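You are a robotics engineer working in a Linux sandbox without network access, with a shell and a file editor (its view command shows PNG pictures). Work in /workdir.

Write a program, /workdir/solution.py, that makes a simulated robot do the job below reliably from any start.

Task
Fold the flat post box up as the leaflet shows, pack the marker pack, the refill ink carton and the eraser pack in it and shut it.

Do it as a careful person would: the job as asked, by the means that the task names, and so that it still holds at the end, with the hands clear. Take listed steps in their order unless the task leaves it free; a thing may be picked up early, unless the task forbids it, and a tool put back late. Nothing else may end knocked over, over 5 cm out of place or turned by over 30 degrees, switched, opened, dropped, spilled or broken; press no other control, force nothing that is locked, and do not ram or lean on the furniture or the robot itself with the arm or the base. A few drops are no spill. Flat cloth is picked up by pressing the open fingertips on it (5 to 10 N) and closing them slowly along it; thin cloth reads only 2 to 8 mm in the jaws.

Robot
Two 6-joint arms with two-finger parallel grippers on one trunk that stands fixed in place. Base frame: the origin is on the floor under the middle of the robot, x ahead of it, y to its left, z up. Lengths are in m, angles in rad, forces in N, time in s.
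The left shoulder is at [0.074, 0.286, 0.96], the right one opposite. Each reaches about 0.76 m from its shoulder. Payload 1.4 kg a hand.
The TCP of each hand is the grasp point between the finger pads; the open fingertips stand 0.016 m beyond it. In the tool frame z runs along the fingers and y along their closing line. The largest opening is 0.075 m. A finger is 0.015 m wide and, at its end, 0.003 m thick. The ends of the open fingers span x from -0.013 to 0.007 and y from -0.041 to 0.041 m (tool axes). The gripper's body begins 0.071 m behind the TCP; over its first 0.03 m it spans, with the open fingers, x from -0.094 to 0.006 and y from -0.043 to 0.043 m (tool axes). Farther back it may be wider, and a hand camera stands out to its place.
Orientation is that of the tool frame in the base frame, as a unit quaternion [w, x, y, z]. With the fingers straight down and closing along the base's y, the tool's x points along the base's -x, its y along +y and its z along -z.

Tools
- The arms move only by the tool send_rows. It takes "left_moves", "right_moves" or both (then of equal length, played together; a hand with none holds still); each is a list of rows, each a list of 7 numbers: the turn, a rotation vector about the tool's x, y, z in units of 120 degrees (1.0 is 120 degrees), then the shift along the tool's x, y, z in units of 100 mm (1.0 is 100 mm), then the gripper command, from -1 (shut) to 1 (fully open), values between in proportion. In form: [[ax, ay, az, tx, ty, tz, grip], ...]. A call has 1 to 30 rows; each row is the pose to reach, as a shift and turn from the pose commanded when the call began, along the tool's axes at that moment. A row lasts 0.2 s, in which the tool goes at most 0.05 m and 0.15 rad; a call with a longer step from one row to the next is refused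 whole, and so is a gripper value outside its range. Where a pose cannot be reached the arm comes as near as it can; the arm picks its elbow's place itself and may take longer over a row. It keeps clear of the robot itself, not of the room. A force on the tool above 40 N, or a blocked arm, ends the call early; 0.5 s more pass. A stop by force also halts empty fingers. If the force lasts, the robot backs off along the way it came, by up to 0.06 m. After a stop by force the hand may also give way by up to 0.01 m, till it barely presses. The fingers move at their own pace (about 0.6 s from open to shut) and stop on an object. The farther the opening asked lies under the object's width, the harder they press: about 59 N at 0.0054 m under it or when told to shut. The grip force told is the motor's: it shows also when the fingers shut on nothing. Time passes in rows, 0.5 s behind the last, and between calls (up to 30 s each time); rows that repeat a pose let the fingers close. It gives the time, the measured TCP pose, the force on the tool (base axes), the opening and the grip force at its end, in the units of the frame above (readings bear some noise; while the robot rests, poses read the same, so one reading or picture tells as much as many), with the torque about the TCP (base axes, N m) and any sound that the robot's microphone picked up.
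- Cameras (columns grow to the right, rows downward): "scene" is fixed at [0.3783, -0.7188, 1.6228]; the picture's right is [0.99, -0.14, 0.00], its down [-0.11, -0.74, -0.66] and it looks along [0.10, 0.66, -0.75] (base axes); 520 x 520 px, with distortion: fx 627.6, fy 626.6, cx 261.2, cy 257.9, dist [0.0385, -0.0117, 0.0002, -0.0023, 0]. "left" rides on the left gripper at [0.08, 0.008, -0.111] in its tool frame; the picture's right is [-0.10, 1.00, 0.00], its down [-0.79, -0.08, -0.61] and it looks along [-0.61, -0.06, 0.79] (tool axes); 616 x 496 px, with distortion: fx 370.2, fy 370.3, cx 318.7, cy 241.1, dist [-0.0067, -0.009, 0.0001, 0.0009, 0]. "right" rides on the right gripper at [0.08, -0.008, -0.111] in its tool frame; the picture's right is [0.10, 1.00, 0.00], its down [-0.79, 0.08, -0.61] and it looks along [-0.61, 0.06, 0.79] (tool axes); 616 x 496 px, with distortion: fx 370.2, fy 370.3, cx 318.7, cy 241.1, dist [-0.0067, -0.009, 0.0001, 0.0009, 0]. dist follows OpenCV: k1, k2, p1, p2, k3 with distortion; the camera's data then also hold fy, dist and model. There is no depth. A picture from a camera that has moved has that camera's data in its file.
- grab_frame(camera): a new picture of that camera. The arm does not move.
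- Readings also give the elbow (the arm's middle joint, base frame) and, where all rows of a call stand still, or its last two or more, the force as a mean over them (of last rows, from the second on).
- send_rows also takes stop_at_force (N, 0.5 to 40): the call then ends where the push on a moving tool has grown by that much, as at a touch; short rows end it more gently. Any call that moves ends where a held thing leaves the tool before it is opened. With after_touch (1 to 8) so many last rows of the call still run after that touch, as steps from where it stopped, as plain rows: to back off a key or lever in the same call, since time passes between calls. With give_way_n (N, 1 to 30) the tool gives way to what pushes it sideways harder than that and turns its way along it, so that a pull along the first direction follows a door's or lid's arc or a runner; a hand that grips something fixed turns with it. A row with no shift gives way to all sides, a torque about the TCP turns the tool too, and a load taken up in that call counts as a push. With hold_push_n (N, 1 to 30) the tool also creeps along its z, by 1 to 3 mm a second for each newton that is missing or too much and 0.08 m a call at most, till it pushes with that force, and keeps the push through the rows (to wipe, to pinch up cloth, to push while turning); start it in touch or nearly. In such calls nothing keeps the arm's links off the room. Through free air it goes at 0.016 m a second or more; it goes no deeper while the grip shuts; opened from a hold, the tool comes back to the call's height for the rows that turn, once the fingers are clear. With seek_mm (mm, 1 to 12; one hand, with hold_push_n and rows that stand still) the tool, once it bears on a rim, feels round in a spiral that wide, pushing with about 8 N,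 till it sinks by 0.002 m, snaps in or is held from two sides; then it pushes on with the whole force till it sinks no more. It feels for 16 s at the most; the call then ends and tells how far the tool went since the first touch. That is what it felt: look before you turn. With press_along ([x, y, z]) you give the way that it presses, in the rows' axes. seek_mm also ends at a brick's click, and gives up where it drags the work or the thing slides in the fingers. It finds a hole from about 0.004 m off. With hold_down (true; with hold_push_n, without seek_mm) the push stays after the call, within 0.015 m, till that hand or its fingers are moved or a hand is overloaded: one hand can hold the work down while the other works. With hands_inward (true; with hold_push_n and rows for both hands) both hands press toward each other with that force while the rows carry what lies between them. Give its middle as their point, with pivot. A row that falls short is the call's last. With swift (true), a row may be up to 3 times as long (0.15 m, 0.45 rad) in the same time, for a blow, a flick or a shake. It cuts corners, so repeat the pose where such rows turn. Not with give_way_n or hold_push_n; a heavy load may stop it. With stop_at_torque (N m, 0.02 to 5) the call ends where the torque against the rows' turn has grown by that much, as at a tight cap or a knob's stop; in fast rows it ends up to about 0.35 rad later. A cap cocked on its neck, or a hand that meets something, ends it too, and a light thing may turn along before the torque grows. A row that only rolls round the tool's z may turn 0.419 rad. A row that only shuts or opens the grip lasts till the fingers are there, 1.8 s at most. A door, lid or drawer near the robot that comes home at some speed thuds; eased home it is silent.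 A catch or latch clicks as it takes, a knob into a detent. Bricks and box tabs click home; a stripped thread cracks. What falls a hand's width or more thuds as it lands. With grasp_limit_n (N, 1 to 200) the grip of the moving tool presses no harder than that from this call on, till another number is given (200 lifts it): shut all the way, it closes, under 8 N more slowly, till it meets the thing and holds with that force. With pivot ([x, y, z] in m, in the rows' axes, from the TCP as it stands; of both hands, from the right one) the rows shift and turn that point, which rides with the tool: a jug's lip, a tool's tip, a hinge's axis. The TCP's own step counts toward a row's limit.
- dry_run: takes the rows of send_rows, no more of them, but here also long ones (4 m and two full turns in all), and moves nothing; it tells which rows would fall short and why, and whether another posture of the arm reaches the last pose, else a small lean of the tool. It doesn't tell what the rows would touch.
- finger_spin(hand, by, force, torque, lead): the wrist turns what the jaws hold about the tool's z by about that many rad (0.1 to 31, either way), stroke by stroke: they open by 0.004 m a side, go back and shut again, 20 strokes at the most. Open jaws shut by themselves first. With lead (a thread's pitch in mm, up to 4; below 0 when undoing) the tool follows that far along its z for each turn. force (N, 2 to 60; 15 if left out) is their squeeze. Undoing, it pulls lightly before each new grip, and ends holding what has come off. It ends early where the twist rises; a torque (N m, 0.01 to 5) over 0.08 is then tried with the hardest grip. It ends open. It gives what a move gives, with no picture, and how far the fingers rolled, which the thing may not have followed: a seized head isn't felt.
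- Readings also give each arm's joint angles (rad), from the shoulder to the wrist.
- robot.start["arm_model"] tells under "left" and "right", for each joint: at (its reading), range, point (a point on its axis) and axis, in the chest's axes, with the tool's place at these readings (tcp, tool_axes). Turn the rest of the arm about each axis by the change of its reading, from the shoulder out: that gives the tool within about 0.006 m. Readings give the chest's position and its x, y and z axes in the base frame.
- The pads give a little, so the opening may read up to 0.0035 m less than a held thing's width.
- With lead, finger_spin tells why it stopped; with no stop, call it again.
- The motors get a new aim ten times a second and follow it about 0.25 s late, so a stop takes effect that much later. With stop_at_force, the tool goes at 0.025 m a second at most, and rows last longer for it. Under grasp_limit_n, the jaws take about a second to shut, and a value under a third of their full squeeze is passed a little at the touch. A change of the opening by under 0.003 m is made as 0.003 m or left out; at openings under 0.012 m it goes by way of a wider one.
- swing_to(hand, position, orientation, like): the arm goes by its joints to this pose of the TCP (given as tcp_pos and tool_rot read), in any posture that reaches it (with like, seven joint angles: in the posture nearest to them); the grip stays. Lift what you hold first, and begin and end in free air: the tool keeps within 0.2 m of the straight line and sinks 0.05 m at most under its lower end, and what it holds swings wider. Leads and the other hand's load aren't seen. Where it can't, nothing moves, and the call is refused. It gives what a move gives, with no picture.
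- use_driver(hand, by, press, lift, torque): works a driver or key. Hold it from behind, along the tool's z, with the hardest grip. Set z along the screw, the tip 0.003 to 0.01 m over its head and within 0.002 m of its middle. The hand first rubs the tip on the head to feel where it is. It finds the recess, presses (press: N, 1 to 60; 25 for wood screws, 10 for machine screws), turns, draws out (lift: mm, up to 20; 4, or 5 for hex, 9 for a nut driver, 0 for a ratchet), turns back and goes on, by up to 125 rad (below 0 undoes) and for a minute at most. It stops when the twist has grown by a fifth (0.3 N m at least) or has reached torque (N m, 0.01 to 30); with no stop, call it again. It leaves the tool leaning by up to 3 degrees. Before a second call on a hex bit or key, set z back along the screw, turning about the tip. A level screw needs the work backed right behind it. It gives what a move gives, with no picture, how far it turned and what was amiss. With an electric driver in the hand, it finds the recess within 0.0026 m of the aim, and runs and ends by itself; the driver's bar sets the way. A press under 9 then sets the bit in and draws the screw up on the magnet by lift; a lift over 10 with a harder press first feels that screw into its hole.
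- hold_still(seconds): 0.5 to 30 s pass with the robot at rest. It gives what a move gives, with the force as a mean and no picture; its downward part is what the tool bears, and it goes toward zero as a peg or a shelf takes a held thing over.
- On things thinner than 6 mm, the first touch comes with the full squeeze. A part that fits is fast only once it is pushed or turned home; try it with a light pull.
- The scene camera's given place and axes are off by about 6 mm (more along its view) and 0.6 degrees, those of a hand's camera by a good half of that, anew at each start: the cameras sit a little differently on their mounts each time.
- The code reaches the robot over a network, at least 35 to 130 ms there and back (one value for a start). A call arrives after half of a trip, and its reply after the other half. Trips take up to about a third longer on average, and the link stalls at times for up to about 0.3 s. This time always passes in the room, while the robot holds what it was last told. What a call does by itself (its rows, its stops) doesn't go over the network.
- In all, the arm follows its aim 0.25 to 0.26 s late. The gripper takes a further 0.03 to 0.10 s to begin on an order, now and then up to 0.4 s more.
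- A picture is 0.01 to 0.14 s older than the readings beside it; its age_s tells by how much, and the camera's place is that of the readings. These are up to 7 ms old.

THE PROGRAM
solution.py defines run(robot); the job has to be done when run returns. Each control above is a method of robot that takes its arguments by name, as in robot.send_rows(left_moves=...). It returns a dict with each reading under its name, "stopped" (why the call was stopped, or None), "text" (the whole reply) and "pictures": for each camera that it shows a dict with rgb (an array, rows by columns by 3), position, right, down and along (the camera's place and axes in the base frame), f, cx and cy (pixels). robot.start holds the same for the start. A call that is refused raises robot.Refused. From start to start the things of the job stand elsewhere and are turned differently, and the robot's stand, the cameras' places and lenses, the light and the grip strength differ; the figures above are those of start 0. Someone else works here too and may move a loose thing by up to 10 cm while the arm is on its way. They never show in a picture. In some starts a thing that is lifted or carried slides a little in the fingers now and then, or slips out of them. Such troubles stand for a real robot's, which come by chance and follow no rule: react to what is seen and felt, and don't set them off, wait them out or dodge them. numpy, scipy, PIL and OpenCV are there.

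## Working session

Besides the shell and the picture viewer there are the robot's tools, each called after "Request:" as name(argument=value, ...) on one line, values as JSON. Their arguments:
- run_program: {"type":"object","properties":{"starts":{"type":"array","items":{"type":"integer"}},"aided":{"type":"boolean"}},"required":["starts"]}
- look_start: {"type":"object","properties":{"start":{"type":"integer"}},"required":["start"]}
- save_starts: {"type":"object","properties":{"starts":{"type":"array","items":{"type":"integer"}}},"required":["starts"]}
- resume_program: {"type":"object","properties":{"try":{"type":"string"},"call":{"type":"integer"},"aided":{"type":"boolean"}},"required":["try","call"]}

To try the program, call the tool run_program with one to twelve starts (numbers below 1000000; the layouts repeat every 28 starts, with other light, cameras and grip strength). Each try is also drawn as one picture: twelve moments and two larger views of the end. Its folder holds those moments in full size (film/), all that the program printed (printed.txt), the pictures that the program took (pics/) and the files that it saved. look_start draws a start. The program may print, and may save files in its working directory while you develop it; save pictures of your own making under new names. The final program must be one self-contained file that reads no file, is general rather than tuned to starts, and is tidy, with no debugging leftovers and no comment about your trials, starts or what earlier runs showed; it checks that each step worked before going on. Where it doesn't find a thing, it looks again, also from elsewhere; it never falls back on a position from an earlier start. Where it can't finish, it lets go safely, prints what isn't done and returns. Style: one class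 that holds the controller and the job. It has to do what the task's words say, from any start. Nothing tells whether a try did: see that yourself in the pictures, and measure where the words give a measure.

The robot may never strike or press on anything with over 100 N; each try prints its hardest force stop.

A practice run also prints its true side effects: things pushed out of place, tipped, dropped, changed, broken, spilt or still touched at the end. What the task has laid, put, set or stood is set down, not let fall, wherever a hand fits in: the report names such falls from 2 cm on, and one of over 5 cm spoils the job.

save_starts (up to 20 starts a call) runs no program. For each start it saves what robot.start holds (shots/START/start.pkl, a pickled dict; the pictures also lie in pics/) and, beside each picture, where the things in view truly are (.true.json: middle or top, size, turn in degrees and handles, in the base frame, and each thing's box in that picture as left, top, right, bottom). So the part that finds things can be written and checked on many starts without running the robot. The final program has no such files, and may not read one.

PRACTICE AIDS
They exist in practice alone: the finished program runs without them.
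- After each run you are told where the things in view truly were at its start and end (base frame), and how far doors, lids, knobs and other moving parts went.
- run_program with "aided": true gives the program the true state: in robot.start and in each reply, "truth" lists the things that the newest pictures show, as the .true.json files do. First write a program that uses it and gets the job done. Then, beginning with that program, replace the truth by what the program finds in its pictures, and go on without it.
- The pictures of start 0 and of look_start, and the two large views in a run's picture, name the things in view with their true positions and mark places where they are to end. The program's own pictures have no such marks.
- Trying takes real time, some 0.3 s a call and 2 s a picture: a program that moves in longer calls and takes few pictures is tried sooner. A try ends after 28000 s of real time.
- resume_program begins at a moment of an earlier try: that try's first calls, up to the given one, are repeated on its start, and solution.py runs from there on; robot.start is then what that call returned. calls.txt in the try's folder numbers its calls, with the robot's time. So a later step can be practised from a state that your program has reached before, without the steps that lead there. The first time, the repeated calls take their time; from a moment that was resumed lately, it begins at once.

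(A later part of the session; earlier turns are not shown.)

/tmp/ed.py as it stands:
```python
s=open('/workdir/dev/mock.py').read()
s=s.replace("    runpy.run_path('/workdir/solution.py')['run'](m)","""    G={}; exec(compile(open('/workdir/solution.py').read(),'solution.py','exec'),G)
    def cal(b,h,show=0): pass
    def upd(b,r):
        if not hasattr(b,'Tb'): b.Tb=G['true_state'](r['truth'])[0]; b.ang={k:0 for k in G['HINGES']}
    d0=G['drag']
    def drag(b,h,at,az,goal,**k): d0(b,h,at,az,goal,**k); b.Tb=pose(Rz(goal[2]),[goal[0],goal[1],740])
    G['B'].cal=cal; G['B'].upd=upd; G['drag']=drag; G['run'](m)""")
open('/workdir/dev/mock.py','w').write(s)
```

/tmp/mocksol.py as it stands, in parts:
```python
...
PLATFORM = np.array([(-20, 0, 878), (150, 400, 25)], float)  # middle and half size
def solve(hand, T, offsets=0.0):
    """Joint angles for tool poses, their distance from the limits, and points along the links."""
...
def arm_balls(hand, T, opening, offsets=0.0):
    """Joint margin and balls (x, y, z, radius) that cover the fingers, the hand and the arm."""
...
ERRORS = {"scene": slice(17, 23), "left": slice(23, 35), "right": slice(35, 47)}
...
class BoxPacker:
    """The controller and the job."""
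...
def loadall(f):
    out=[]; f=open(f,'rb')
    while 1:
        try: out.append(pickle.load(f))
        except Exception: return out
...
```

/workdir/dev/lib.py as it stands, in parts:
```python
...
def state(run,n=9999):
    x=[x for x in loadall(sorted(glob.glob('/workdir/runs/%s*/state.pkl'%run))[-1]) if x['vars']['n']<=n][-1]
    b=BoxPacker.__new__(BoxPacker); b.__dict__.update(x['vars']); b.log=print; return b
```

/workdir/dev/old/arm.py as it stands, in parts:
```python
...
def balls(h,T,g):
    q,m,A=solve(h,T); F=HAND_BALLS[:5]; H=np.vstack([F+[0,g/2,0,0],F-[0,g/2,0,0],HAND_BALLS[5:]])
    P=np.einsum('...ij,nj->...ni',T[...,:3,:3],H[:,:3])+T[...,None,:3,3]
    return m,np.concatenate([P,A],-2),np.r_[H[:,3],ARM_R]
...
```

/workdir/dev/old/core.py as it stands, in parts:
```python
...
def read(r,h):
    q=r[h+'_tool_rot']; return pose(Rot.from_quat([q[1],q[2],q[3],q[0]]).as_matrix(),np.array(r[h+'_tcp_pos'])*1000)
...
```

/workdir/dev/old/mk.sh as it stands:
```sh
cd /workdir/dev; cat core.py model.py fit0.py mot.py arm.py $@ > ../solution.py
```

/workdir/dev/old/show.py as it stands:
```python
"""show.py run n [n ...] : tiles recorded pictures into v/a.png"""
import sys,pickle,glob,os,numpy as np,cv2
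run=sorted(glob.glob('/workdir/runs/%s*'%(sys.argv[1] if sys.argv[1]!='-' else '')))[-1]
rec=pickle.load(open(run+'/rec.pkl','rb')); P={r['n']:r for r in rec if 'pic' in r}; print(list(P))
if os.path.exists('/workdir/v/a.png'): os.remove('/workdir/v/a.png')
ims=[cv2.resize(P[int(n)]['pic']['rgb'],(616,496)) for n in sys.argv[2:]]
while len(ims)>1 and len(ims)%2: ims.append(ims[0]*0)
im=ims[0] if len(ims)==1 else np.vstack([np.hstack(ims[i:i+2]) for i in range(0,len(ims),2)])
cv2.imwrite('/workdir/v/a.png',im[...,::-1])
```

```bash
cd /workdir; cat dev/lg.py dev/lib.py dev/dbg.py dev/mk.sh dev/final.py; cat runs/109_start51/log.txt | cut -c1-220 | head -60; head -c 1500 runs/109_start51/calls.txt; ls runs/109_start51
```

```text
"""lg.py RUN [from [to]] : condensed log"""
import sys,glob,re
for f in sorted(glob.glob('/workdir/runs/%s/log.txt'%sys.argv[1].replace(':','_start'))):
    a,z=[*map(int,sys.argv[2:]),9999][:2] if sys.argv[2:] else (0,9999); n=0; out='\n### '+f.split('/')[-2]; said=set()
    for l in open(f):
        l=re.sub(r'\[ ','[',re.sub(r' +',' ',l.strip())); l=re.sub(r'\. ?\]',']',l); l=l.replace('. ',' ').replace('-0 ','0 ')
        m=re.match(r'(?:## )?(\d+) ',l); n=int(m[1]) if m else n
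        if not a<=n<=z: continue
        if ' look ' in l:
            head,_,rest=l.partition(']'); bad=[]
            for x in rest.split():
                k=re.match(r'(\w+)=(-?\d+)\??(?:\((-?\d+)\))?',x)
                if k[3] and abs(int(k[2])-int(k[3]))>5 and (k[1],int(k[3])//4) not in said: bad.append(x); said.add((k[1],int(k[3])//4))
            e=max(abs(float(v)) for v in head.split('[')[1].split())
            if bad or 'FAIL' in l or e>14: out+=' <'+head.replace(' look','')+'] '+' '.join(bad)+'>'
        elif l.startswith('way'): out+='\n'+(re.sub(r' (l|r)(eft|ight) \[.*',r' \1',l[4:]) if a==0 else re.sub(r' (l|r)(eft|ight) \[',r' \1[',l[4:]).replace('0.','.'))
        elif a==0 and (l.startswith('carry') or ' reach ' in l and '#' not in l or ' spot ' in l and ' in ' not in l or re.match(r'\d+ (slid|touch|catch|fence|hop|land) ',l)): out+=' c'*(l[0]=='c')
        elif '==' in l: out+=' @%d'%n
        elif l.startswith('##'): out+=' #'+re.sub(r'hand out of reach, approached as far as the arm can: row \d+ \(row \d+: the |stopped in row \d+ |; the comm.*|; sh.*|\[\'|\'\]','',l[2:])
        elif ' F [' in l:
            l=re.sub(r' F \[[^\]]*\]','',l); l=re.sub(r'(\d)\.\d',r'\1',l); l=re.sub(r' \[\d{3} [^\]]*\]','',l)
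            if re.match(r'\d+ (grip|enter|swing|release|pull|stand|raise|turn) ',l): l=re.sub(r' [lr] \[.*?\]','',l) if 'grip' in l else re.sub(r' [lr] \[.*N','',l)
            if a==0 and re.match(r'\d+ (push|rock|bend|press) ',l): l=re.sub(r' [lr] \[.*?\] w\d+/',' ',l)
            out+=' |'+l.split(' ',1)[1]
        else: out+=('\n' if l[0] in 'cSCT' else ' ')+l
    print(out)
"""offline helpers: loads src/*.py and dbg.py"""
import glob,pickle,sys,os,json,time
for _f in sorted(glob.glob('/workdir/src/*.py')): pass
exec(''.join(open(f).read() for f in sorted(glob.glob('/workdir/src/*.py'))))
exec(open('/workdir/dev/dbg.py').read())
class Still:
    def __init__(s,n): s.start=pickle.load(open(f'/workdir/shots/{n%28}/start.pkl','rb'))
def overlay(b,p,scale=1):
    im=p['rgb'].copy(); C=b.camera_pose(p); m=b.unhidden(p,C); im[m==0]//=2; im=cv2.resize(im,None,fx=scale,fy=scale,interpolation=cv2.INTER_CUBIC)
    for x in project(p,C,visible_cuts(b.box@panel_poses(b.state[FOLDS]),C[:3,3])[0]):
        x=((x+.5)*scale-1).round().astype(int)
        if 0<=x[0]<im.shape[1]-1 and 0<=x[1]<im.shape[0]-1: im[x[1]:x[1]+2,x[0]:x[0]+2]=(255,0,255)
    return im
def tile(ims,n=2,size=(616,496)):
    ims=[cv2.resize(i,size,interpolation=cv2.INTER_AREA) for i in ims]; n=min(n,len(ims))
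    while len(ims)%n: ims.append(ims[0]*0)
    cv2.imwrite('/workdir/v/a.png',np.vstack([np.hstack(ims[i:i+n]) for i in range(0,len(ims),n)])[...,::-1])
if os.path.exists('/workdir/v/a.png'): os.remove('/workdir/v/a.png')
def state(run,n=9999):
    x=[x for x in loadall(sorted(glob.glob('/workdir/runs/%s*/state.pkl'%run))[-1]) if x['vars']['n']<=n][-1]
    b=BoxPacker.__new__(BoxPacker); b.__dict__.update(x['vars']); b.log=print; return b

import pickle, copy, glob, time
np.set_printoptions(precision=1, suppress=True, linewidth=200)
TN={'inner wall':'inner','wall top':'top','front wall':'front','back wall':'back','left lid wing':'left wing','right lid wing':'right wing','lid flap':'flap'}
SH=lambda n:''.join(w[0] for w in n.split()) if ' ' in n else n
def true_state(truth):
    T={TN.get(t['name'][14:],t['name'][14:]):t for t in truth if t['name'].startswith('flat post box')}; ang={k:t['now'] for k,t in T.items() if k in HINGES}
    if '' not in T: return None,ang
    b=T['']; PP=panel_poses([ang.get(h,0) for h in HINGES]); A=[[0,0,1.4]]; Q=[np.array(b['centre'])*1000]
    for k in ang:
        if 'ear' not in k and 'wing' not in k and all(h in ang for h in HINGES if carries(h,k)): A.append(apply(PP[NAMES.index(k)],PANELS[k][1])); Q.append(np.array(T[k]['pivot'])*1000)
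    A,Q=np.array(A),np.array(Q); a,q=A-A.mean(0),Q-Q.mean(0); y=np.radians(b['yaw']+90)
    yaw=np.degrees(np.arctan2((a[:,0]*q[:,1]-a[:,1]*q[:,0]).sum()+3000*np.sin(y),(a[:,:2]*q[:,:2]).sum()+3000*np.cos(y))); p=Q.mean(0)-rot(UP,yaw)@A.mean(0); ang['tilt']=b['tilt']
    return np.array([p[0],p[1],yaw]),ang
class Tap:
    """counts calls, keeps the truth"""
    def __init__(s,robot,b): s.r=robot; s.b=b; s.start=robot.start; s.Refused=getattr(robot,'Refused',KeyError)
    def __getattr__(s,k):
        def f(**a):
            r=getattr(s.r,k)(**a); s.b.n+=1; s.b.took(r)
            ex=[l[:110] for l in r.get('text','').split('\n') if l and (not l.startswith(('left','right','chest','time:')) or 'reach' in l) and 'stops so far' not in l]
            if r.get('stopped') and not ex: ex=[str(r['stopped'])[:100]]
            if k_ok(k) and ex: s.b.log('  ##',s.b.n,ex)
            return r
        k_ok=lambda k:k!='grab_frame'
        return f
class Dev(BoxPacker):
    wordy=False; picture=None; load=(); guesses=(); clicks=0; told={}; cheat=False; quiet=False
    def __init__(s,robot):
        s.n=0; s.tp=None; s.ta={}; s.truth=None; s.f=open('log.txt','w'); s.rec=open('rec.pkl','wb'); s.sf=open('state.pkl','wb'); st=robot.start
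        if st['time']>0.5:
            s.robot=Tap(robot,s); s.reading=st
            for f in sorted(glob.glob('/workdir/runs/*/state.pkl'))[::-1]:
                S=[x for x in loadall(f) if 'q' in x and abs(x['time']-st['time'])<8 and max(np.abs(s.read_joints(h)-x['q'][h]).max() for h in SIDE)<.006]
                if S: x=min(S[::-1],key=lambda x:round(abs(x['time']-st['time']),1)); s.__dict__.update(x['vars']); s.n=len([l for l in open(f[:-9]+'calls.txt') if float(l.split()[1])<=st['time']+.01]) if 'pictures' in st else s.n; s.log('resumed',f[14:-10],s.n); s.upgrade(); break
            else: raise Exception('NO STATE')
        else: BoxPacker.__init__(s,Tap(robot,s))
        s.took(st)
    def upgrade(s):
        if 'extra' not in s.__dict__: s.extra={h:np.zeros(6) for h in SIDE}
        s.__dict__.setdefault('limp',set())
        if s.hold is None: s.helper=None
        elif isinstance(s.hold[0],str): s.helper,s.hold=s.hold[0],Hold((*s.hold[1],CARD),s.hold[2],20,0)
    def vars(s): return {k:v for k,v in s.__dict__.items() if k not in('robot','reading','f','rec','sf','truth','picture')}
    def mark(s): pickle.dump(dict(time=s.reading['time'],q={h:s.read_joints(h) for h in SIDE},vars=s.vars()),s.sf); s.sf.flush()
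    def log(s,*a): print(*a,file=s.f,flush=True)
    def took(s,r):
        if r.get('truth'):
            s.truth=r['truth']; p,a=true_state(r['truth']); s.ta.update(a); s.fresh=a
            if p is not None: s.tp=p
    def play(s,*a):
        r=BoxPacker.play(s,*a); s.mark(); return r
    def grab(s,camera):
        p=BoxPacker.grab(s,camera); q=dict(p); del q['shown']; q['rgb']=cv2.imencode('.png',p['rgb'])[1]
        pickle.dump(dict(n=s.n,pic=q,truth=s.truth,vars=s.vars(),reading={k:v for k,v in s.reading.items() if k not in('pictures','arm_model','truth')}),s.rec); s.rec.flush(); return p
    def spot(s,k,p):
        ok=BoxPacker.spot(s,k,p); t=[t for t in s.truth or [] if t['name']==k]; o=[]
        if t:
            P=np.r_[np.array(t[0]['centre'][:2])*1000,t[0]['yaw']]; q=apply(inv(on_table(*s.tp)),np.array(t[0]['centre'])*1000)
            if ok: e=s.goods[k]-P; e[2]=wrap(2*e[2])/2; o=[e.round()]
            if np.abs(q).max()<120: o+=['in',q.round(),round(wrap(2*(P[2]-s.tp[2]-90))/2),t[0].get('tilt')]
        s.log(s.n,'spot',k[:6],p['camera'][0],*([] if ok else ['FAILED']),*o); return ok
    def refind(s,*g): s.log(s.n,'REFIND'); BoxPacker.refind(s,*g)
    def look(s,camera,*g,**k):
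        sd0=np.sqrt(np.diag(s.doubt))[FOLDS]+[9*bool(g and h in g[0]) for h in HINGES]; s.match=0; ok=BoxPacker.look(s,camera,*g,**k); p=s.picture; sd=np.sqrt(np.diag(s.doubt))[FOLDS]; fr=getattr(s,'fresh',{})
        e=s.state[PLACE]-s.tp if s.truth and s.tp is not None else s.state[PLACE].copy(); e[2]=wrap(e[2])
        txt=' '.join('%s=%.0f%s%s'%(SH(h),s.angle(h),'?' if d>4 else '','(%.0f)'%fr[h] if h in fr else '') for h,d0,d in zip(HINGES,sd0,sd) if d0>4 or abs(s.angle(h)-fr.get(h,s.angle(h)))>5)
        if not s.quiet or not ok or txt or np.abs(e).max()>5 or s.match<.6: s.log(s.n,'look',p['camera'][0],'%.2f'%s.match,'' if ok else 'FAILED',e.round(),txt)
        if s.cheat:
            for h in HINGES:
                if h in fr and abs(s.angle(h)-fr[h])>4: s.expect(h,fr[h],1)
            if np.abs(e).max()>4: s.expect_place(1,s.tp)
        s.mark(); return ok
    def tell(s,tag='',*hands,cam='scene'):
        if not isinstance(tag,str) and not s.wordy: return
        if tag in('swing','enter','pull','stand','raise','turn','release') or tag=='grip' and s.opening(hands[0])>.8: return
        if cam: s.grab(cam)
        if not s.truth: s.tp=s.state[PLACE].copy()
        o=[]
        for h in hands: o+=[h[0],apply(inv(on_table(*s.tp))@s.box@s.tool(h),[0,0,TIP]),'F',(np.array(s.reading[h+'_force'])@s.box[:3,:3]).round().astype(int),'w%.0f/%.0fN'%(s.opening(h),s.reading[h+'_grip_force'])]
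        s.log(s.n,tag,*o,s.tp.round(),' '.join('%s=%.0f'%(SH(k),v) for k,v in s.ta.items() if abs(v-s.told.get(k,0))>1.5)); s.told=dict(s.ta)
def loadall(f):
    out=[]; f=open(f,'rb')
    while 1:
        try: out.append(pickle.load(f))
        except Exception: return out
def begin(robot):
    b=Dev(robot); b.quiet=True
    global print
    print=lambda *a,**k: builtins.print(*a,**k) if k else b.log(*a)
    return b
def stage(b,names,ways,do):
    names=list(names)
    while names:
        W=[ways(n) for n in names]; name,hand,st=b.prepare(sum(W,[]),W); b.log(b.n,'==',name); do(name,hand,st); names.remove(name)
def steps(b,h,tag,path,cam='scene',each=False):
    for p in ([[w] for w in path] if each else [path]): b.move({h:p}); b.tell(tag,h,cam=cam)
import builtins, traceback
Hold.__module__='builtins'; builtins.Hold=Hold
cd /workdir; cat src/*.py dev/dbg.py dev/$1 dev/tail.py > solution.py
"""builds the clean solution.py"""
import glob,re
s=''.join(open(f).read() for f in sorted(glob.glob('/workdir/src/*.py')))
s=''.join(l for l in s.splitlines(True) if not re.match(r'\s*self\.(log|tell)\(|\s*self\.match = ',l))
s=re.sub(r'\n{4,}','\n\n\n',s); s=re.sub(r'\n{3}(    )',r'\n\n\1',s)
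assert not re.search(r'self\.(log|tell|n|match)\b',s)
open('/workdir/solution.py','w').write(s.rstrip('\n')+'\n'); compile(s,'s','exec'); print(s.count('\n'),'lines',max(map(len,s.splitlines())))
carry to [301. 222.  75.] left 3 0 
way right side left [-0.   0.2 -1. ] [ 0.  33.5] [ 0.6  0.1 -0.8]
  ## 16 ["right hand out of reach, approached as far as the arm can: row 4 (row 4: the arm would meet the robot's body; "]
carry to [323. 269.  75.] left 3 0 
way right side left [-0.   0.2 -1. ] [-30.   58.5] [ 0.6  0.  -0.8]
  ## 33 ["right hand out of reach, approached as far as the arm can: row 17 (row 17: the arm would meet the robot's body"]
carry to [315. 261.  75.] left 3 0 
way right side left [-0.   0.2 -1. ] [-30.   58.5] [ 0.6  0.  -0.8]
  ## 38 ["right hand out of reach, approached as far as the arm can: row 17 (row 17: the arm would meet the robot's body"]
carry to [315. 262.  75.] left 3 0 
way right side left [-0.   0.2 -1. ] [-30.   58.5] [ 0.6  0.  -0.8]
  ## 43 ["right hand out of reach, approached as far as the arm can: row 16 (row 16: the arm would meet the robot's body"]
carry to [315. 263.  75.] left 3 0 
way right side left [-0.   0.2 -1. ] [-30.   58.5] [ 0.6  0.  -0.8]
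  ## 48 ["right hand out of reach, approached as far as the arm can: row 15 (row 15: the arm would meet the robot's body"]
carry to [315. 264.  75.] left 8 0 
way right side left [-0.   0.2 -1. ] [-30.   58.5] [ 0.6  0.  -0.8]
  ## 53 ["right hand out of reach, approached as far as the arm can: row 16 (row 16: the arm would meet the robot's body"]
Stopped: could not bring the box within reach. Not done: folding the walls, folding the lid's flap and wings, checking the back ears, packing the goods, shutting the box.
1 4.0 s send_rows
2 6.6 s send_rows
3 6.6 s grab_frame
4 9.0 s send_rows
5 11.4 s send_rows
6 11.4 s grab_frame
7 14.1 s send_rows
8 16.6 s send_rows
9 16.7 s grab_frame
10 16.7 s grab_frame
11 16.8 s grab_frame
12 28.0 s send_rows
13 34.0 s send_rows
14 34.0 s grab_frame
15 35.0 s send_rows
16 36.5 s send_rows
17 38.9 s send_rows
18 50.7 s send_rows
19 54.2 s send_rows
20 58.2 s send_rows
21 58.3 s grab_frame
22 59.5 s send_rows
23 63.8 s send_rows
24 64.7 s send_rows
25 65.4 s send_rows
26 67.8 s send_rows
27 67.8 s grab_frame
28 72.4 s send_rows
29 79.0 s send_rows
30 80.5 s send_rows
31 80.6 s grab_frame
32 81.6 s send_rows
33 85.5 s send_rows
34 88.5 s send_rows
35 93.4 s send_rows
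36 93.5 s grab_frame
37 94.8 s send_rows
38 98.9 s send_rows
39 101.8 s send_rows
40 106.7 s send_rows
41 106.8 s grab_frame
42 108.0 s send_rows
43 111.8 s send_rows
44 114.6 s send_rows
45 119.1 s send_rows
46 119.1 s grab_frame
47 120.8 s send_rows
48 124.4 s send_rows
49 127.3 s send_rows
50 131.5 s send_rows
51 131.5 s grab_frame
52 133.0 s send_rows
53 136.8 s send_rows
54 139.7 s send_rows
55 142.1 s send_rows
56 148.7 s send_rows
57 149.4 s send_rows
calls.txt
film
film.png
log.txt
pics
printed.txt
rec.pkl
solution.py
state.pkl
```

```bash
cd /workdir; cat dev/mock.py dev/mockall.sh dev/ed.py dev/show.py dev/x.py
```

```text
"""mock.py start | mock.py run call : kinematic stand-in; catches crashes, long rows and reach problems offline"""
import sys,os,json,pickle,glob
exec(compile(open('/tmp/mocksol.py').read(),'solution.py','exec'))
B=[]; _begin=begin
def begin(r): B.append(_begin(r)); return B[0]
class Mock:
    class Refused(Exception): pass
    def __init__(s,n):
        s.start=pickle.load(open(f'/workdir/shots/{n%28}/start.pkl','rb')); s.start['truth']=list({t['name']:t for c in ERRORS for t in json.load(open(f'/workdir/shots/{n%28}/pics/000_{c}.true.json'))['things']}.values())
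        s.T={h:forward(h,np.delete(s.start[h+'_joint angles'],2))[0] for h in SIDE}; s.g={h:.075 for h in SIDE}; s.n=0; s.rows=0
    def state(s):
        r={k:v for k,v in s.start.items() if k not in('arm_model','truth','pictures')}; s.n+=1; r['stopped']=None; r['text']=''; r['heard']='click'*2*any(abs(g-.013)<1e-4 for g in s.g.values())
        for h in SIDE: r[h+'_grip_force']=4.5; r[h+'_gripper_width']=s.g[h]; r[h+'_joint angles']=list(np.insert(B[0].joints[h] if B and B[0].effort[h][1:].any() else solve(h,s.T[h])[0],2,0))
        return r
    def send_rows(s,**k):
        s.lim=k.get('grasp_limit_n',getattr(s,'lim',200))
        for h in SIDE:
            T0=s.T[h]; bad=None
            for row in k.get(h+'_moves',[]):
                T=T0@pose(rot(row[:3],120),np.array(row[3:6])*100); D=inv(s.T[h])@T
                if np.linalg.norm(D[:3,3])>50 or np.linalg.norm(turn_of(D))>8.59: raise s.Refused('long row')
                if solve(h,T)[1]<0.01: bad=solve(h,T)[0].round(2).tolist()
                s.T[h]=T; s.g[h]=max((row[6]+1)*.0375,.008)
            if bad: print('call',s.n+1,h,'at limit',bad)
        s.rows+=max(len(k.get(h+'_moves',[])) for h in SIDE)
        g=gap(*[arm_balls(h,s.T[h],s.g[h]*1000)[1] for h in SIDE])
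        if g<15: print('call',s.n+1,'arms gap',round(g))
        return s.state()
    def hold_still(s,seconds): return s.state()
def mock_survey(b):
    p=dict(b.reading['pictures']['scene'],camera='scene'); P=[dict(p,shown=b.unhidden(p,b.camera_pose(p)))]; H=[dict(b.reading['pictures'][h],camera=h,joints=b.read_joints(h),opening=75) for h in SIDE]
    b.expect_place(1,b.tp); b.map_table(P,P+[dict(p,shown=b.unhidden(p,b.camera_pose(p))) for p in H])
    m=[t for t in b.truth if t['name'] in('marker pack','eraser pack')]; c=np.array([t['centre'][:2] for t in m])*1000; d=c[1]-c[0]
    if np.hypot(*b.tray[:2]-c.mean(0))>25:
        b.tray=np.r_[c.mean(0),np.degrees(np.arctan2(d[1],d[0]))]; t=distance_from(stamp([rectangle(*TRAY)],b.tray)>0); tall=distance_from((b.ground[...,2]==0)&(t>60)); b.ground[...,1:]=np.dstack([np.min([t,tall,MAP[...,0]-130],0),tall]); b.log('mock tray')
def mock_spot(b,k,p):
    if b.angle('lid')>40: return False
    t=[t for t in b.truth if t['name']==k][0]; b.goods[k]=np.r_[np.array(t['centre'][:2])*1000,t['yaw']]; return True
Dev.off_grasp=lambda *a: np.zeros(3)
Dev.survey=mock_survey; Dev.spot=mock_spot; Dev.holds=Dev.inside=lambda *a:True
def mock_look(b,camera,*g,**k):
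    if g: b.expect_folds(0,**g[0])
    b.doubt[:17]=0; b.doubt[:,:17]=0
    for h in HINGES:
        if b.angle(h)==25: b.expect(h,35,0)
    return True
Dev.look=mock_look; Dev.grab=lambda *a:None; Dev.tell=lambda *a,**k:None; Dev.mark=lambda s:pickle.dumps({k:v for k,v in s.vars().items() if k!='ground'}); Dev.calibrate=lambda *a:None
if __name__=='__main__':
    d='/tmp/mock/'+sys.argv[1]; os.makedirs(d,exist_ok=True); os.chdir(d)
    if len(sys.argv)>2:
        f=glob.glob('/workdir/runs/%s*/state.pkl'%sys.argv[1])[0]; m=Mock(int(f.split('start')[1].split('/')[0])); S=[x for x in loadall(f) if x['vars']['n']<=int(sys.argv[2])][-1]
        m.T={h:forward(h,S['q'][h])[0] for h in SIDE}; m.start=dict(m.state(),time=S['time'],truth=m.start['truth']); m.n=S['vars']['n']
    else: m=Mock(int(sys.argv[1]))
    run(m); pickle.dump(B[0].vars(),open('end.pkl','wb')); builtins.print(open('log.txt').read()[-1500:],'mock ok',m.n,'calls',m.rows/5,'s')
cd /workdir; cp solution.py /tmp/mocksol.py; export OMP_NUM_THREADS=1 OPENBLAS_NUM_THREADS=1
echo ${@:-$(seq 0 27)} | tr ' ' '\n' | xargs -P2 -I{} sh -c 'python dev/mock.py {} > /tmp/mock/{}.out 2>&1'
for n in ${@:-$(seq 0 27)}; do echo -n "$n: c$(grep -c carry /tmp/mock/$n/log.txt) $(grep -E 'Stopped|CRASH|Error' /tmp/mock/$n.out | cut -c1-250 | sed 's/Not done.*//') $(grep -c 'at limit' /tmp/mock/$n.out | sed 's/^0$//')| "; done
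def sub(f,*pairs):
    f='/workdir/'+f; s=open(f).read()
    for a,b in zip(pairs[::2],pairs[1::2]):
        assert a in s,(f,a); s=s.replace(a,b)
    open(f,'w').write(s)
def put(f,text):
    """replaces (or appends) the functions/methods defined in text"""
    import re
    f='/workdir/'+f; s=open(f).read(); text=text.strip('\n')+'\n'; ind=re.match(' *',text).group()
    for part in re.split(r'(?m)^(?=%sdef )'%ind,text)[1:]:
        name=re.match(r' *def (\w+)',part).group(1); part=part.rstrip('\n')+'\n'; gap='\n' if ind else '\n\n'
        m=re.search(r'(?m)^%sdef %s\(.*\n(?:\n*%s .*\n)*'%(ind,name,ind),s)
        s=s[:m.start()]+part+s[m.end():] if m else s.rstrip('\n')+'\n'+gap+part+gap
    open(f,'w').write(s)
def drop(f,*names):
    import re
    f='/workdir/'+f; s=open(f).read()
    for name in names:
        m=re.search(r'(?m)^( *)def %s\(.*\n(?:\n*\1 .*\n)*\n*'%name,s); s=s[:m.start()]+s[m.end():]
    open(f,'w').write(s)
"""show.py run n [n ...] : tiles recorded pictures (n+ : with overlay before the fit) into v/a.png"""
exec(open('/workdir/dev/lib.py').read())
def recs(run):
    run=sorted(glob.glob('/workdir/runs/%s*'%(run if run!='-' else '')))[-1]; return {r['n']:r for r in loadall(run+'/rec.pkl')}
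def revive(r):
    b=BoxPacker.__new__(BoxPacker); b.__dict__.update(copy.deepcopy(r['vars'])); b.reading=r['reading']; p=dict(r['pic'],rgb=cv2.imdecode(r['pic']['rgb'],1)); p['shown']=b.unhidden(p,b.camera_pose(p)); return b,p
if __name__=='__main__' and sys.argv[0].endswith('show.py'):
    P=recs(sys.argv[1]); ims=[]
    if len(sys.argv)<3: print(*['%d%s'%(n,r['pic']['camera'][0]) for n,r in P.items()])
    for a in sys.argv[2:]:
        b,p=revive(P[int(a.rstrip('+f'))])
        if a[-1]=='f': b.fit(p)
        ims.append(overlay(b,p) if a[-1] in '+f' else p['rgb'])
    if ims: tile(ims,2 if len(ims)<5 else 3,(616,496) if len(ims)<3 else (462,372))
def run(robot):
    b=begin(robot)
    if b.n: Dev.survey=lambda s:0
    b.run()
```

```bash
cd /workdir; grep -h "robot's body" runs/1*/log.txt | wc -l; grep -l "robot's body" runs/1*/log.txt; cat > /tmp/t51.py <<'E'
exec(open('/workdir/dev/lib.py').read())
S=loadall('/workdir/runs/109_start51/state.pkl')
for x in S:
    v=x['vars']
    if v['n'] in (15,16,32,33,37,38,42,43,47,48,53):
        b=BoxPacker.__new__(BoxPacker); b.__dict__.update(v)
        T=b.sent['right']; m,balls=arm_balls('right',T,0)
        d=np.linalg.norm(np.maximum(np.abs(balls[:,:3]-PLATFORM[0])-PLATFORM[1],0),axis=-1)-balls[:,3]-34
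        print(v['n'],T[:3,3].round(),T[:3,2].round(2),T[:3,0].round(2),'q',solve('right',T)[0].round(2).tolist(),'off',d.min().round(),d.argmin(),balls[d.argmin()].round(), b.state[ERRORS['right']].round(1))
E
python /tmp/t51.py; python dev/lg.py 104:23 | head -20
```

```text
29
runs/104_start23/log.txt
runs/104_start26/log.txt
runs/105_start30/log.txt
runs/107_start42/log.txt
runs/109_start51/log.txt
15 [254. 231. 845.] [ 0.   0.7 -0.7] [ 0.8 -0.4 -0.4] q [1.23, 0.72, 1.58, 0.13, 1.35, -1.19] off 1.0 11 [199. 206. 932.  40.] [ 0.1  0.6 -0.3  2.1  1.8  0.   4.7  2.7 -0.3 -0.1 -0.   2.1]
16 [252. 226. 798.] [-0.   0.7 -0.8] [ 0.8 -0.5 -0.4] q [1.23, 0.81, 1.6, 0.05, 1.35, -1.18] off -6.0 11 [198. 204. 887.  40.] [ 0.1  0.6 -0.3  2.1  1.8  0.   4.7  2.7 -0.3 -0.1 -0.   2.1]
32 [241. 254. 836.] [ 0.1  0.7 -0.7] [-0.2 -0.7 -0.7] q [1.24, 0.84, 1.36, 0.18, 1.5, -0.05] off 21.0 14 [207. 114. 865.  22.] [-0.   0.8 -0.5  2.3  1.9 -0.1  4.6  3.2 -0.7 -0.2 -0.4  2.4]
33 [218. 178. 667.] [ 0.1  0.5 -0.9] [-0.2 -0.8 -0.5] q [1.24, 1.1, 1.51, 0.06, 1.51, -0.05] off -7.0 17 [202. 108. 901.  45.] [-0.   0.8 -0.5  2.3  1.9 -0.1  4.6  3.2 -0.7 -0.2 -0.4  2.4]
37 [240. 253. 843.] [ 0.1  0.7 -0.7] [-0.2 -0.7 -0.7] q [1.24, 0.83, 1.36, 0.2, 1.49, -0.05] off 21.0 14 [207. 112. 871.  22.] [-0.   0.8 -0.5  2.3  1.9 -0.2  4.4  3.1 -0.7 -0.2 -0.5  2.5]
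38 [217. 178. 667.] [ 0.1  0.5 -0.9] [-0.2 -0.8 -0.5] q [1.23, 1.1, 1.5, 0.07, 1.5, -0.06] off -6.0 17 [203. 108. 901.  45.] [-0.   0.8 -0.5  2.3  1.9 -0.2  4.4  3.1 -0.7 -0.2 -0.5  2.5]
42 [244. 254. 845.] [ 0.2  0.7 -0.7] [-0.2 -0.7 -0.7] q [1.23, 0.83, 1.34, 0.21, 1.5, -0.04] off 21.0 14 [207. 114. 874.  22.] [-0.   0.8 -0.5  2.3  1.9 -0.2  4.2  2.9 -0.7 -0.2 -0.6  2.5]
43 [221. 193. 681.] [ 0.1  0.5 -0.9] [-0.2 -0.8 -0.5] q [1.24, 1.09, 1.48, 0.06, 1.5, -0.06] off -5.0 17 [203. 114. 911.  45.] [-0.   0.8 -0.5  2.3  1.9 -0.2  4.2  2.9 -0.7 -0.2 -0.6  2.5]
47 [244. 260. 853.] [ 0.1  0.7 -0.7] [-0.2 -0.7 -0.7] q [1.23, 0.82, 1.34, 0.19, 1.49, -0.05] off 24.0 14 [210. 119. 877.  22.] [-0.1  0.9 -0.5  2.3  2.  -0.2  4.2  2.9 -0.7 -0.2 -0.7  2.5]
48 [219. 180. 666.] [ 0.1  0.5 -0.9] [-0.2 -0.8 -0.5] q [1.23, 1.11, 1.49, 0.07, 1.5, -0.05] off -5.0 17 [204. 110. 900.  45.] [-0.1  0.9 -0.5  2.3  2.  -0.2  4.2  2.9 -0.7 -0.2 -0.7  2.5]
53 [219. 183. 665.] [ 0.1  0.5 -0.9] [-0.2 -0.9 -0.5] q [1.24, 1.12, 1.47, 0.08, 1.5, -0.06] off -5.0 17 [204. 114. 899.  45.] [-0.   0.9 -0.5  2.3  2.  -0.2  4.1  2.7 -0.7 -0.2 -0.7  2.5]

### 104_start23
right side l # 16 ["right arm would meet the robot's body; "] @19 # 21 ["right arm would meet the robot's body; "] |push 0N # 23 ["right arm would meet the robot's body; "] # 26 ["right arm would meet the robot's body; "]
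right side l # 30 ["right arm would meet the robot's body"] @33 # 35 ["right arm would meet the robot's body; "] |push 0N # 37 ["right arm would meet the robot's body; "] # 40 ["right arm would meet the robot's body; "]
right side l @47 |push 3N |rock 3N |prise l [-6 -105 48] w44/3N rs=46 |bend 1N rfe=-23 rs=145 rbe=-23 |dwell l [0 -44 18] w33/1N rfe=-28 rs=147 rbe=-28 <76 l 0.84 [-2 -4 -0] rfe=-33?(-12)> c
left side r @92 |push 5N rfe=-12 rs=86 rbe=-12 |rock 4N ls=6 |prise r [-47 114 27] w44/4N ls=23 |bend 0N ls=56 |dwell r [-28 52 17] w34/0N <120 r 0.81 [-2 -5 -0] lfe=-33?(0)>
left side r @123 |bend 5N lfe=-26 ls=146 lbe=-26 |dwell r [-29 49 20] w35/5N lfe=-29 lbe=-29 <150 r 0.83 [-2 -4 -0] lfe=-18(-12)>
left back ear l @161
right back ear l @170 c
right front ear l @195 c
left front ear l @220 c
front l @245 |push 6N rfe=76 rs=90 lfe=83 ls=87 rbe=91 lbe=91 |rock 4N front=3 |prise l [-79 13 86] w44/0N front=0 top=23 inner=-1 <254 l 0.78 [0 -4 -0] top=13?(23) inner=11?(-1)>
front l @257 |bend 58N front=77 inner=-4 rfe=89 lfe=88 ls=85 <273 l 0.75 [-1 -4 -0] top=17?(24) inner=7?(1) rfe=76(86)> c <279 l 0.72 [-1 -6 0] rfe=76(82)> c
inner r @298 |over r [-72 21 58] w60/0N front=91 top=52 inner=9 lfe=94 |roll r [-55 18 32] w30/1N top=99 inner=30 lfe=90 ls=91 |squeeze r [-62 16 21] w9/58N top=71 inner=109 ls=89 # 325 heard: click, click |seat l [-55 -56 53] w6/1N r [-63 15 22] w12/1N top=82 inner=97 # 328 right arm would meet the other arm c
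back l @347 |push l w45/6N |rock l w44/3N |prise l w44/0N back=24 lid=36 flap=4
back l @360 c
left wing l @385 |bend l w73/1N inner=98 back=0 lid=2 lw=80 flap=57 |press l w18/1N lid=0 lw=172 c
right wing l @418 |bend l w74/0N lid=2 lw=94 rw=73 |press l w22/23N lid=0 rw=158 <432 l 0.64 [-6 -7 1] rw=0(85)>
right wing l @435 |grip l w0/45N back=5 lid=5 rw=85 442 REFIND
marker pack l @454 |lower l [23 -4 7] w41/9N 467 REFIND 471 spot marker l [5 -4 -1] in [26 -7 12] 0 0 c
```

View /workdir/runs/109_start51/film.png

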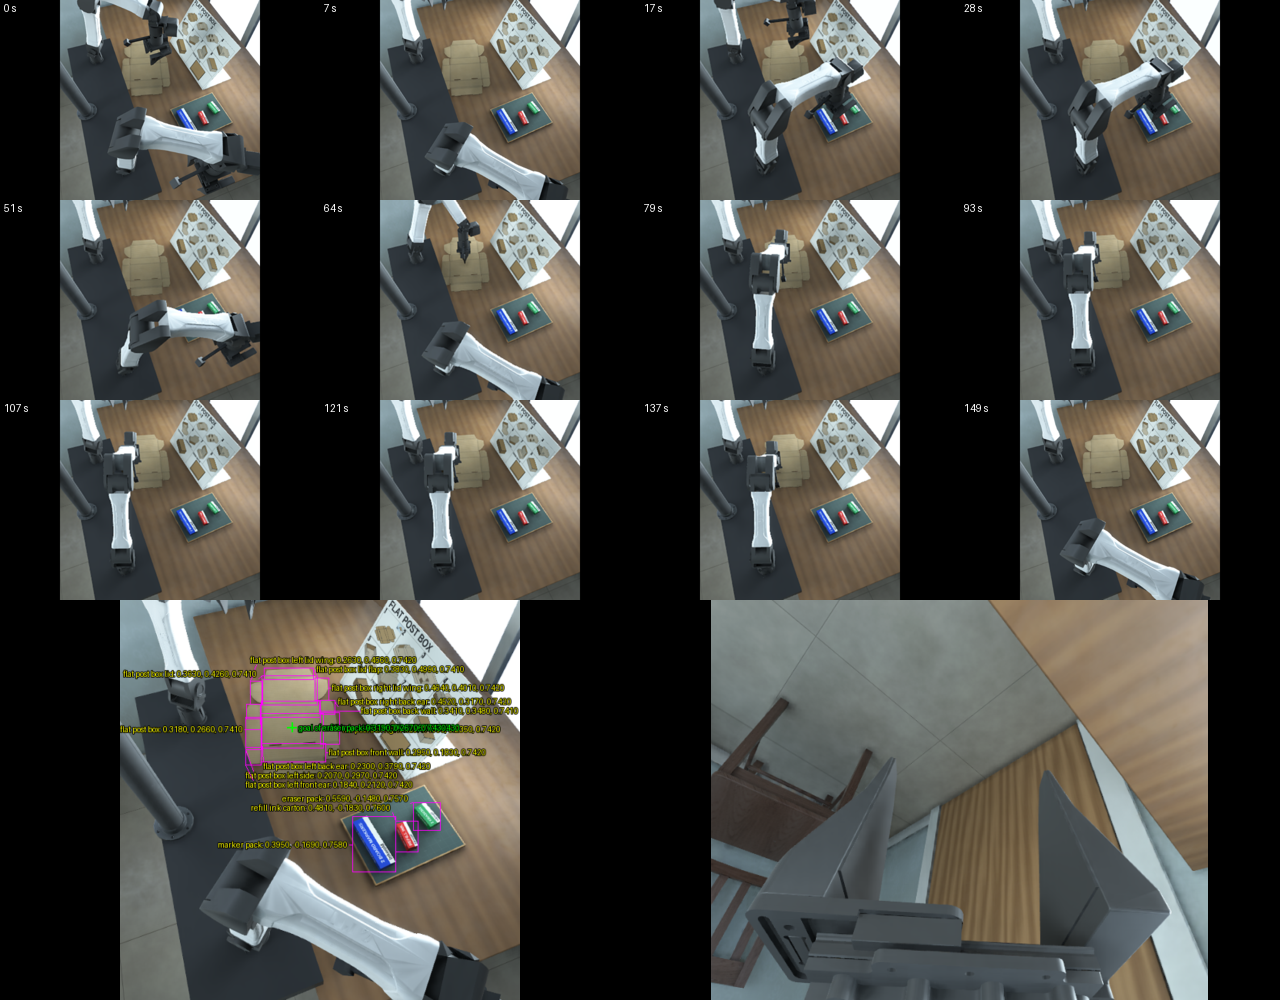

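```bash
cd /workdir; python dev/lg.py 109:55 540 640 | cut -c1-900; python dev/show.py 109_start55 590 590+; echo; python dev/lg.py 109:56 470 700 | cut -c1-1200
```

```text
### 109_start55 |slide l [30 5 75] w0/46N lid=49 |slid l [31 4 75] w0/46N r [-59 35 49] w7/0N box slid [471.6 120.8 111.6] |touch r [-22 19 125] w55/0N flap=64 |catch r [-28 19 104] w55/0N back=88 lid=63 flap=70 |fence l w75/0N r [-28 19 103] w55/0N |tuck r [-26 15 68] w56/6N back=85 lid=75 flap=85 |tuck r [-22 19 56] w56/1N back=87 lw=91 lid=86 flap=96 |hop r [-46 5 75] w66/0N lid=93 flap=87 |home r [-49 12 46] w66/0N lid=96 flap=84 590 spot marker l 590 REFIND
lid l[-.6 0 -.8] [-55.5 40] [.6 -.5 -.6] @602 |half l [21 -0 48] w0/39N r [-57 37 49] w7/0N top=84 back=90 lid=93 flap=86 rw=92 |slide l [5 -1 49] w0/40N |slid l [5 -0 49] w0/40N r [-56 37 50] w7/0N box slid [472.9 101.4 105.7] <618 r 0.53 [0 -3 0] lid=37(93)> |touch r [1 12 136] w55/0N |catch r [-29 17 95] w55/0N |fence l [98 1 11] w75/0N r [-31 17 95] w55/0N back=88 lid=96 flap=82 |tuck r [-0 30 60] w55/0N 639 REFIND


### 109_start56
lid l[-.6 0 -.8] [-55.5 40] [.6 -.5 -.6] @483 |half l [29 -1 77] w0/45N r [-60 30 54] w7/0N back=90 rbe=90 lid=48 |slide l [19 -0 78] w0/45N lid=55 |slid l [20 -0 77] w0/45N r [-60 30 54] w7/0N box slid [445.1 29.7 107.3] <499 r 0.49 [-5 0 -0] flap=56?(50)> |touch r [-23 0 121] w55/0N flap=52 |catch r [-29 0 103] w55/0N back=88 lid=67 flap=56 |fence l w75/0N r [-29 0 102] w55/0N |tuck r [-28 -4 69] w57/8N back=85 lid=75 flap=84 |tuck r [-3 0 63] w55/3N lid=71 flap=131 532 REFIND
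lid l[-.6 0 -.8] [-55.5 0] [.6 -.3 -.7] @545 |half l [29 -3 76] w0/46N r [-60 -11 53] w8/0N back=89 lid=54 flap=75 |slide l [18 -0 77] w0/45N back=90 lid=57 |slid l [20 -1 76] w0/45N r [-60 -10 52] w8/0N box slid [475.5 -68.6 107.2] <561 r 0.46 [5 -13 -1] lid=43(59)> |touch r [-33 -3 122] w55/0N lid=60 flap=62 |catch r [-41 -0 98] w55/0N flap=68 |fence l [93 -1 11] w75/0N r [-42 0 97] w55/0N back=83 lid=59 flap=70 # 577 (right hand): the held thing left the tool |tuck r [4 -10 72] w54/0N back=69 flap=111 584 REFIND <588 s 0.69 [8 -51 2] >
lid l[-.6 0 -.8] [-55.5 40] [.6 -.3 -.7] @598 |half l [27 -0 77] w0/45N r [-62 34 51] w7/0N back=89 lbe=92 lid=56 flap=74 |slide l [12 -0 81] w0/45N lid=60 |slid l [12 -0 81] w0/45N r [-63 33 51] w7/0N box slid [483.8 -133.1 112.8] <614 r 0.62 [2 -15 -1] lid=51(62)> |touch r [-34 13 120] w55/0N lid=63 flap=60 |catch r [-38 17 101] w55/0N |fence l [97 2 11] w74/0N r [-38 17 100] w55/0N back=86 lid=55 flap=70 # 626 (right hand): the held thing left the tool |tuck r [-10 15 59] w54/2N lid=76 flap=127 634 REFIND
lid l[-.6 0 -.8] [-55.5 40] [.6 -.3 -.7] @649 |half l [28 -0 76] w0/45N r [-59 29 52] w7/0N back=90 lbe=90 lid=54 flap=76 |slide l [22 2 76] w0/45N lid=58 |slid l [22 2 76] w0/45N r [-61 29 52] w6/0N box slid [479.8 -136.6 113.1] |touch r [-34 -17 122] w55/0N lid=61 flap=60 |catch r [-35 -15 103] w55/0N flap=64 |fence l [98 3 11] w74/0N r [-35 -15 103] w55/0N back=85 lid=54 flap=75 # 680 (right hand): the held thing left the tool |tuck r [11 -18 66] w54/4N back=74 flap=101 690 REFIND <695 s 0.68 [11 -39 -1] > <697 r 0.48 [-1 13 -0] lid=51(42) flap=68(76) lw=90(98)>
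Stopped: found no place where the arms reach the lid Not done: shutting the box.
```

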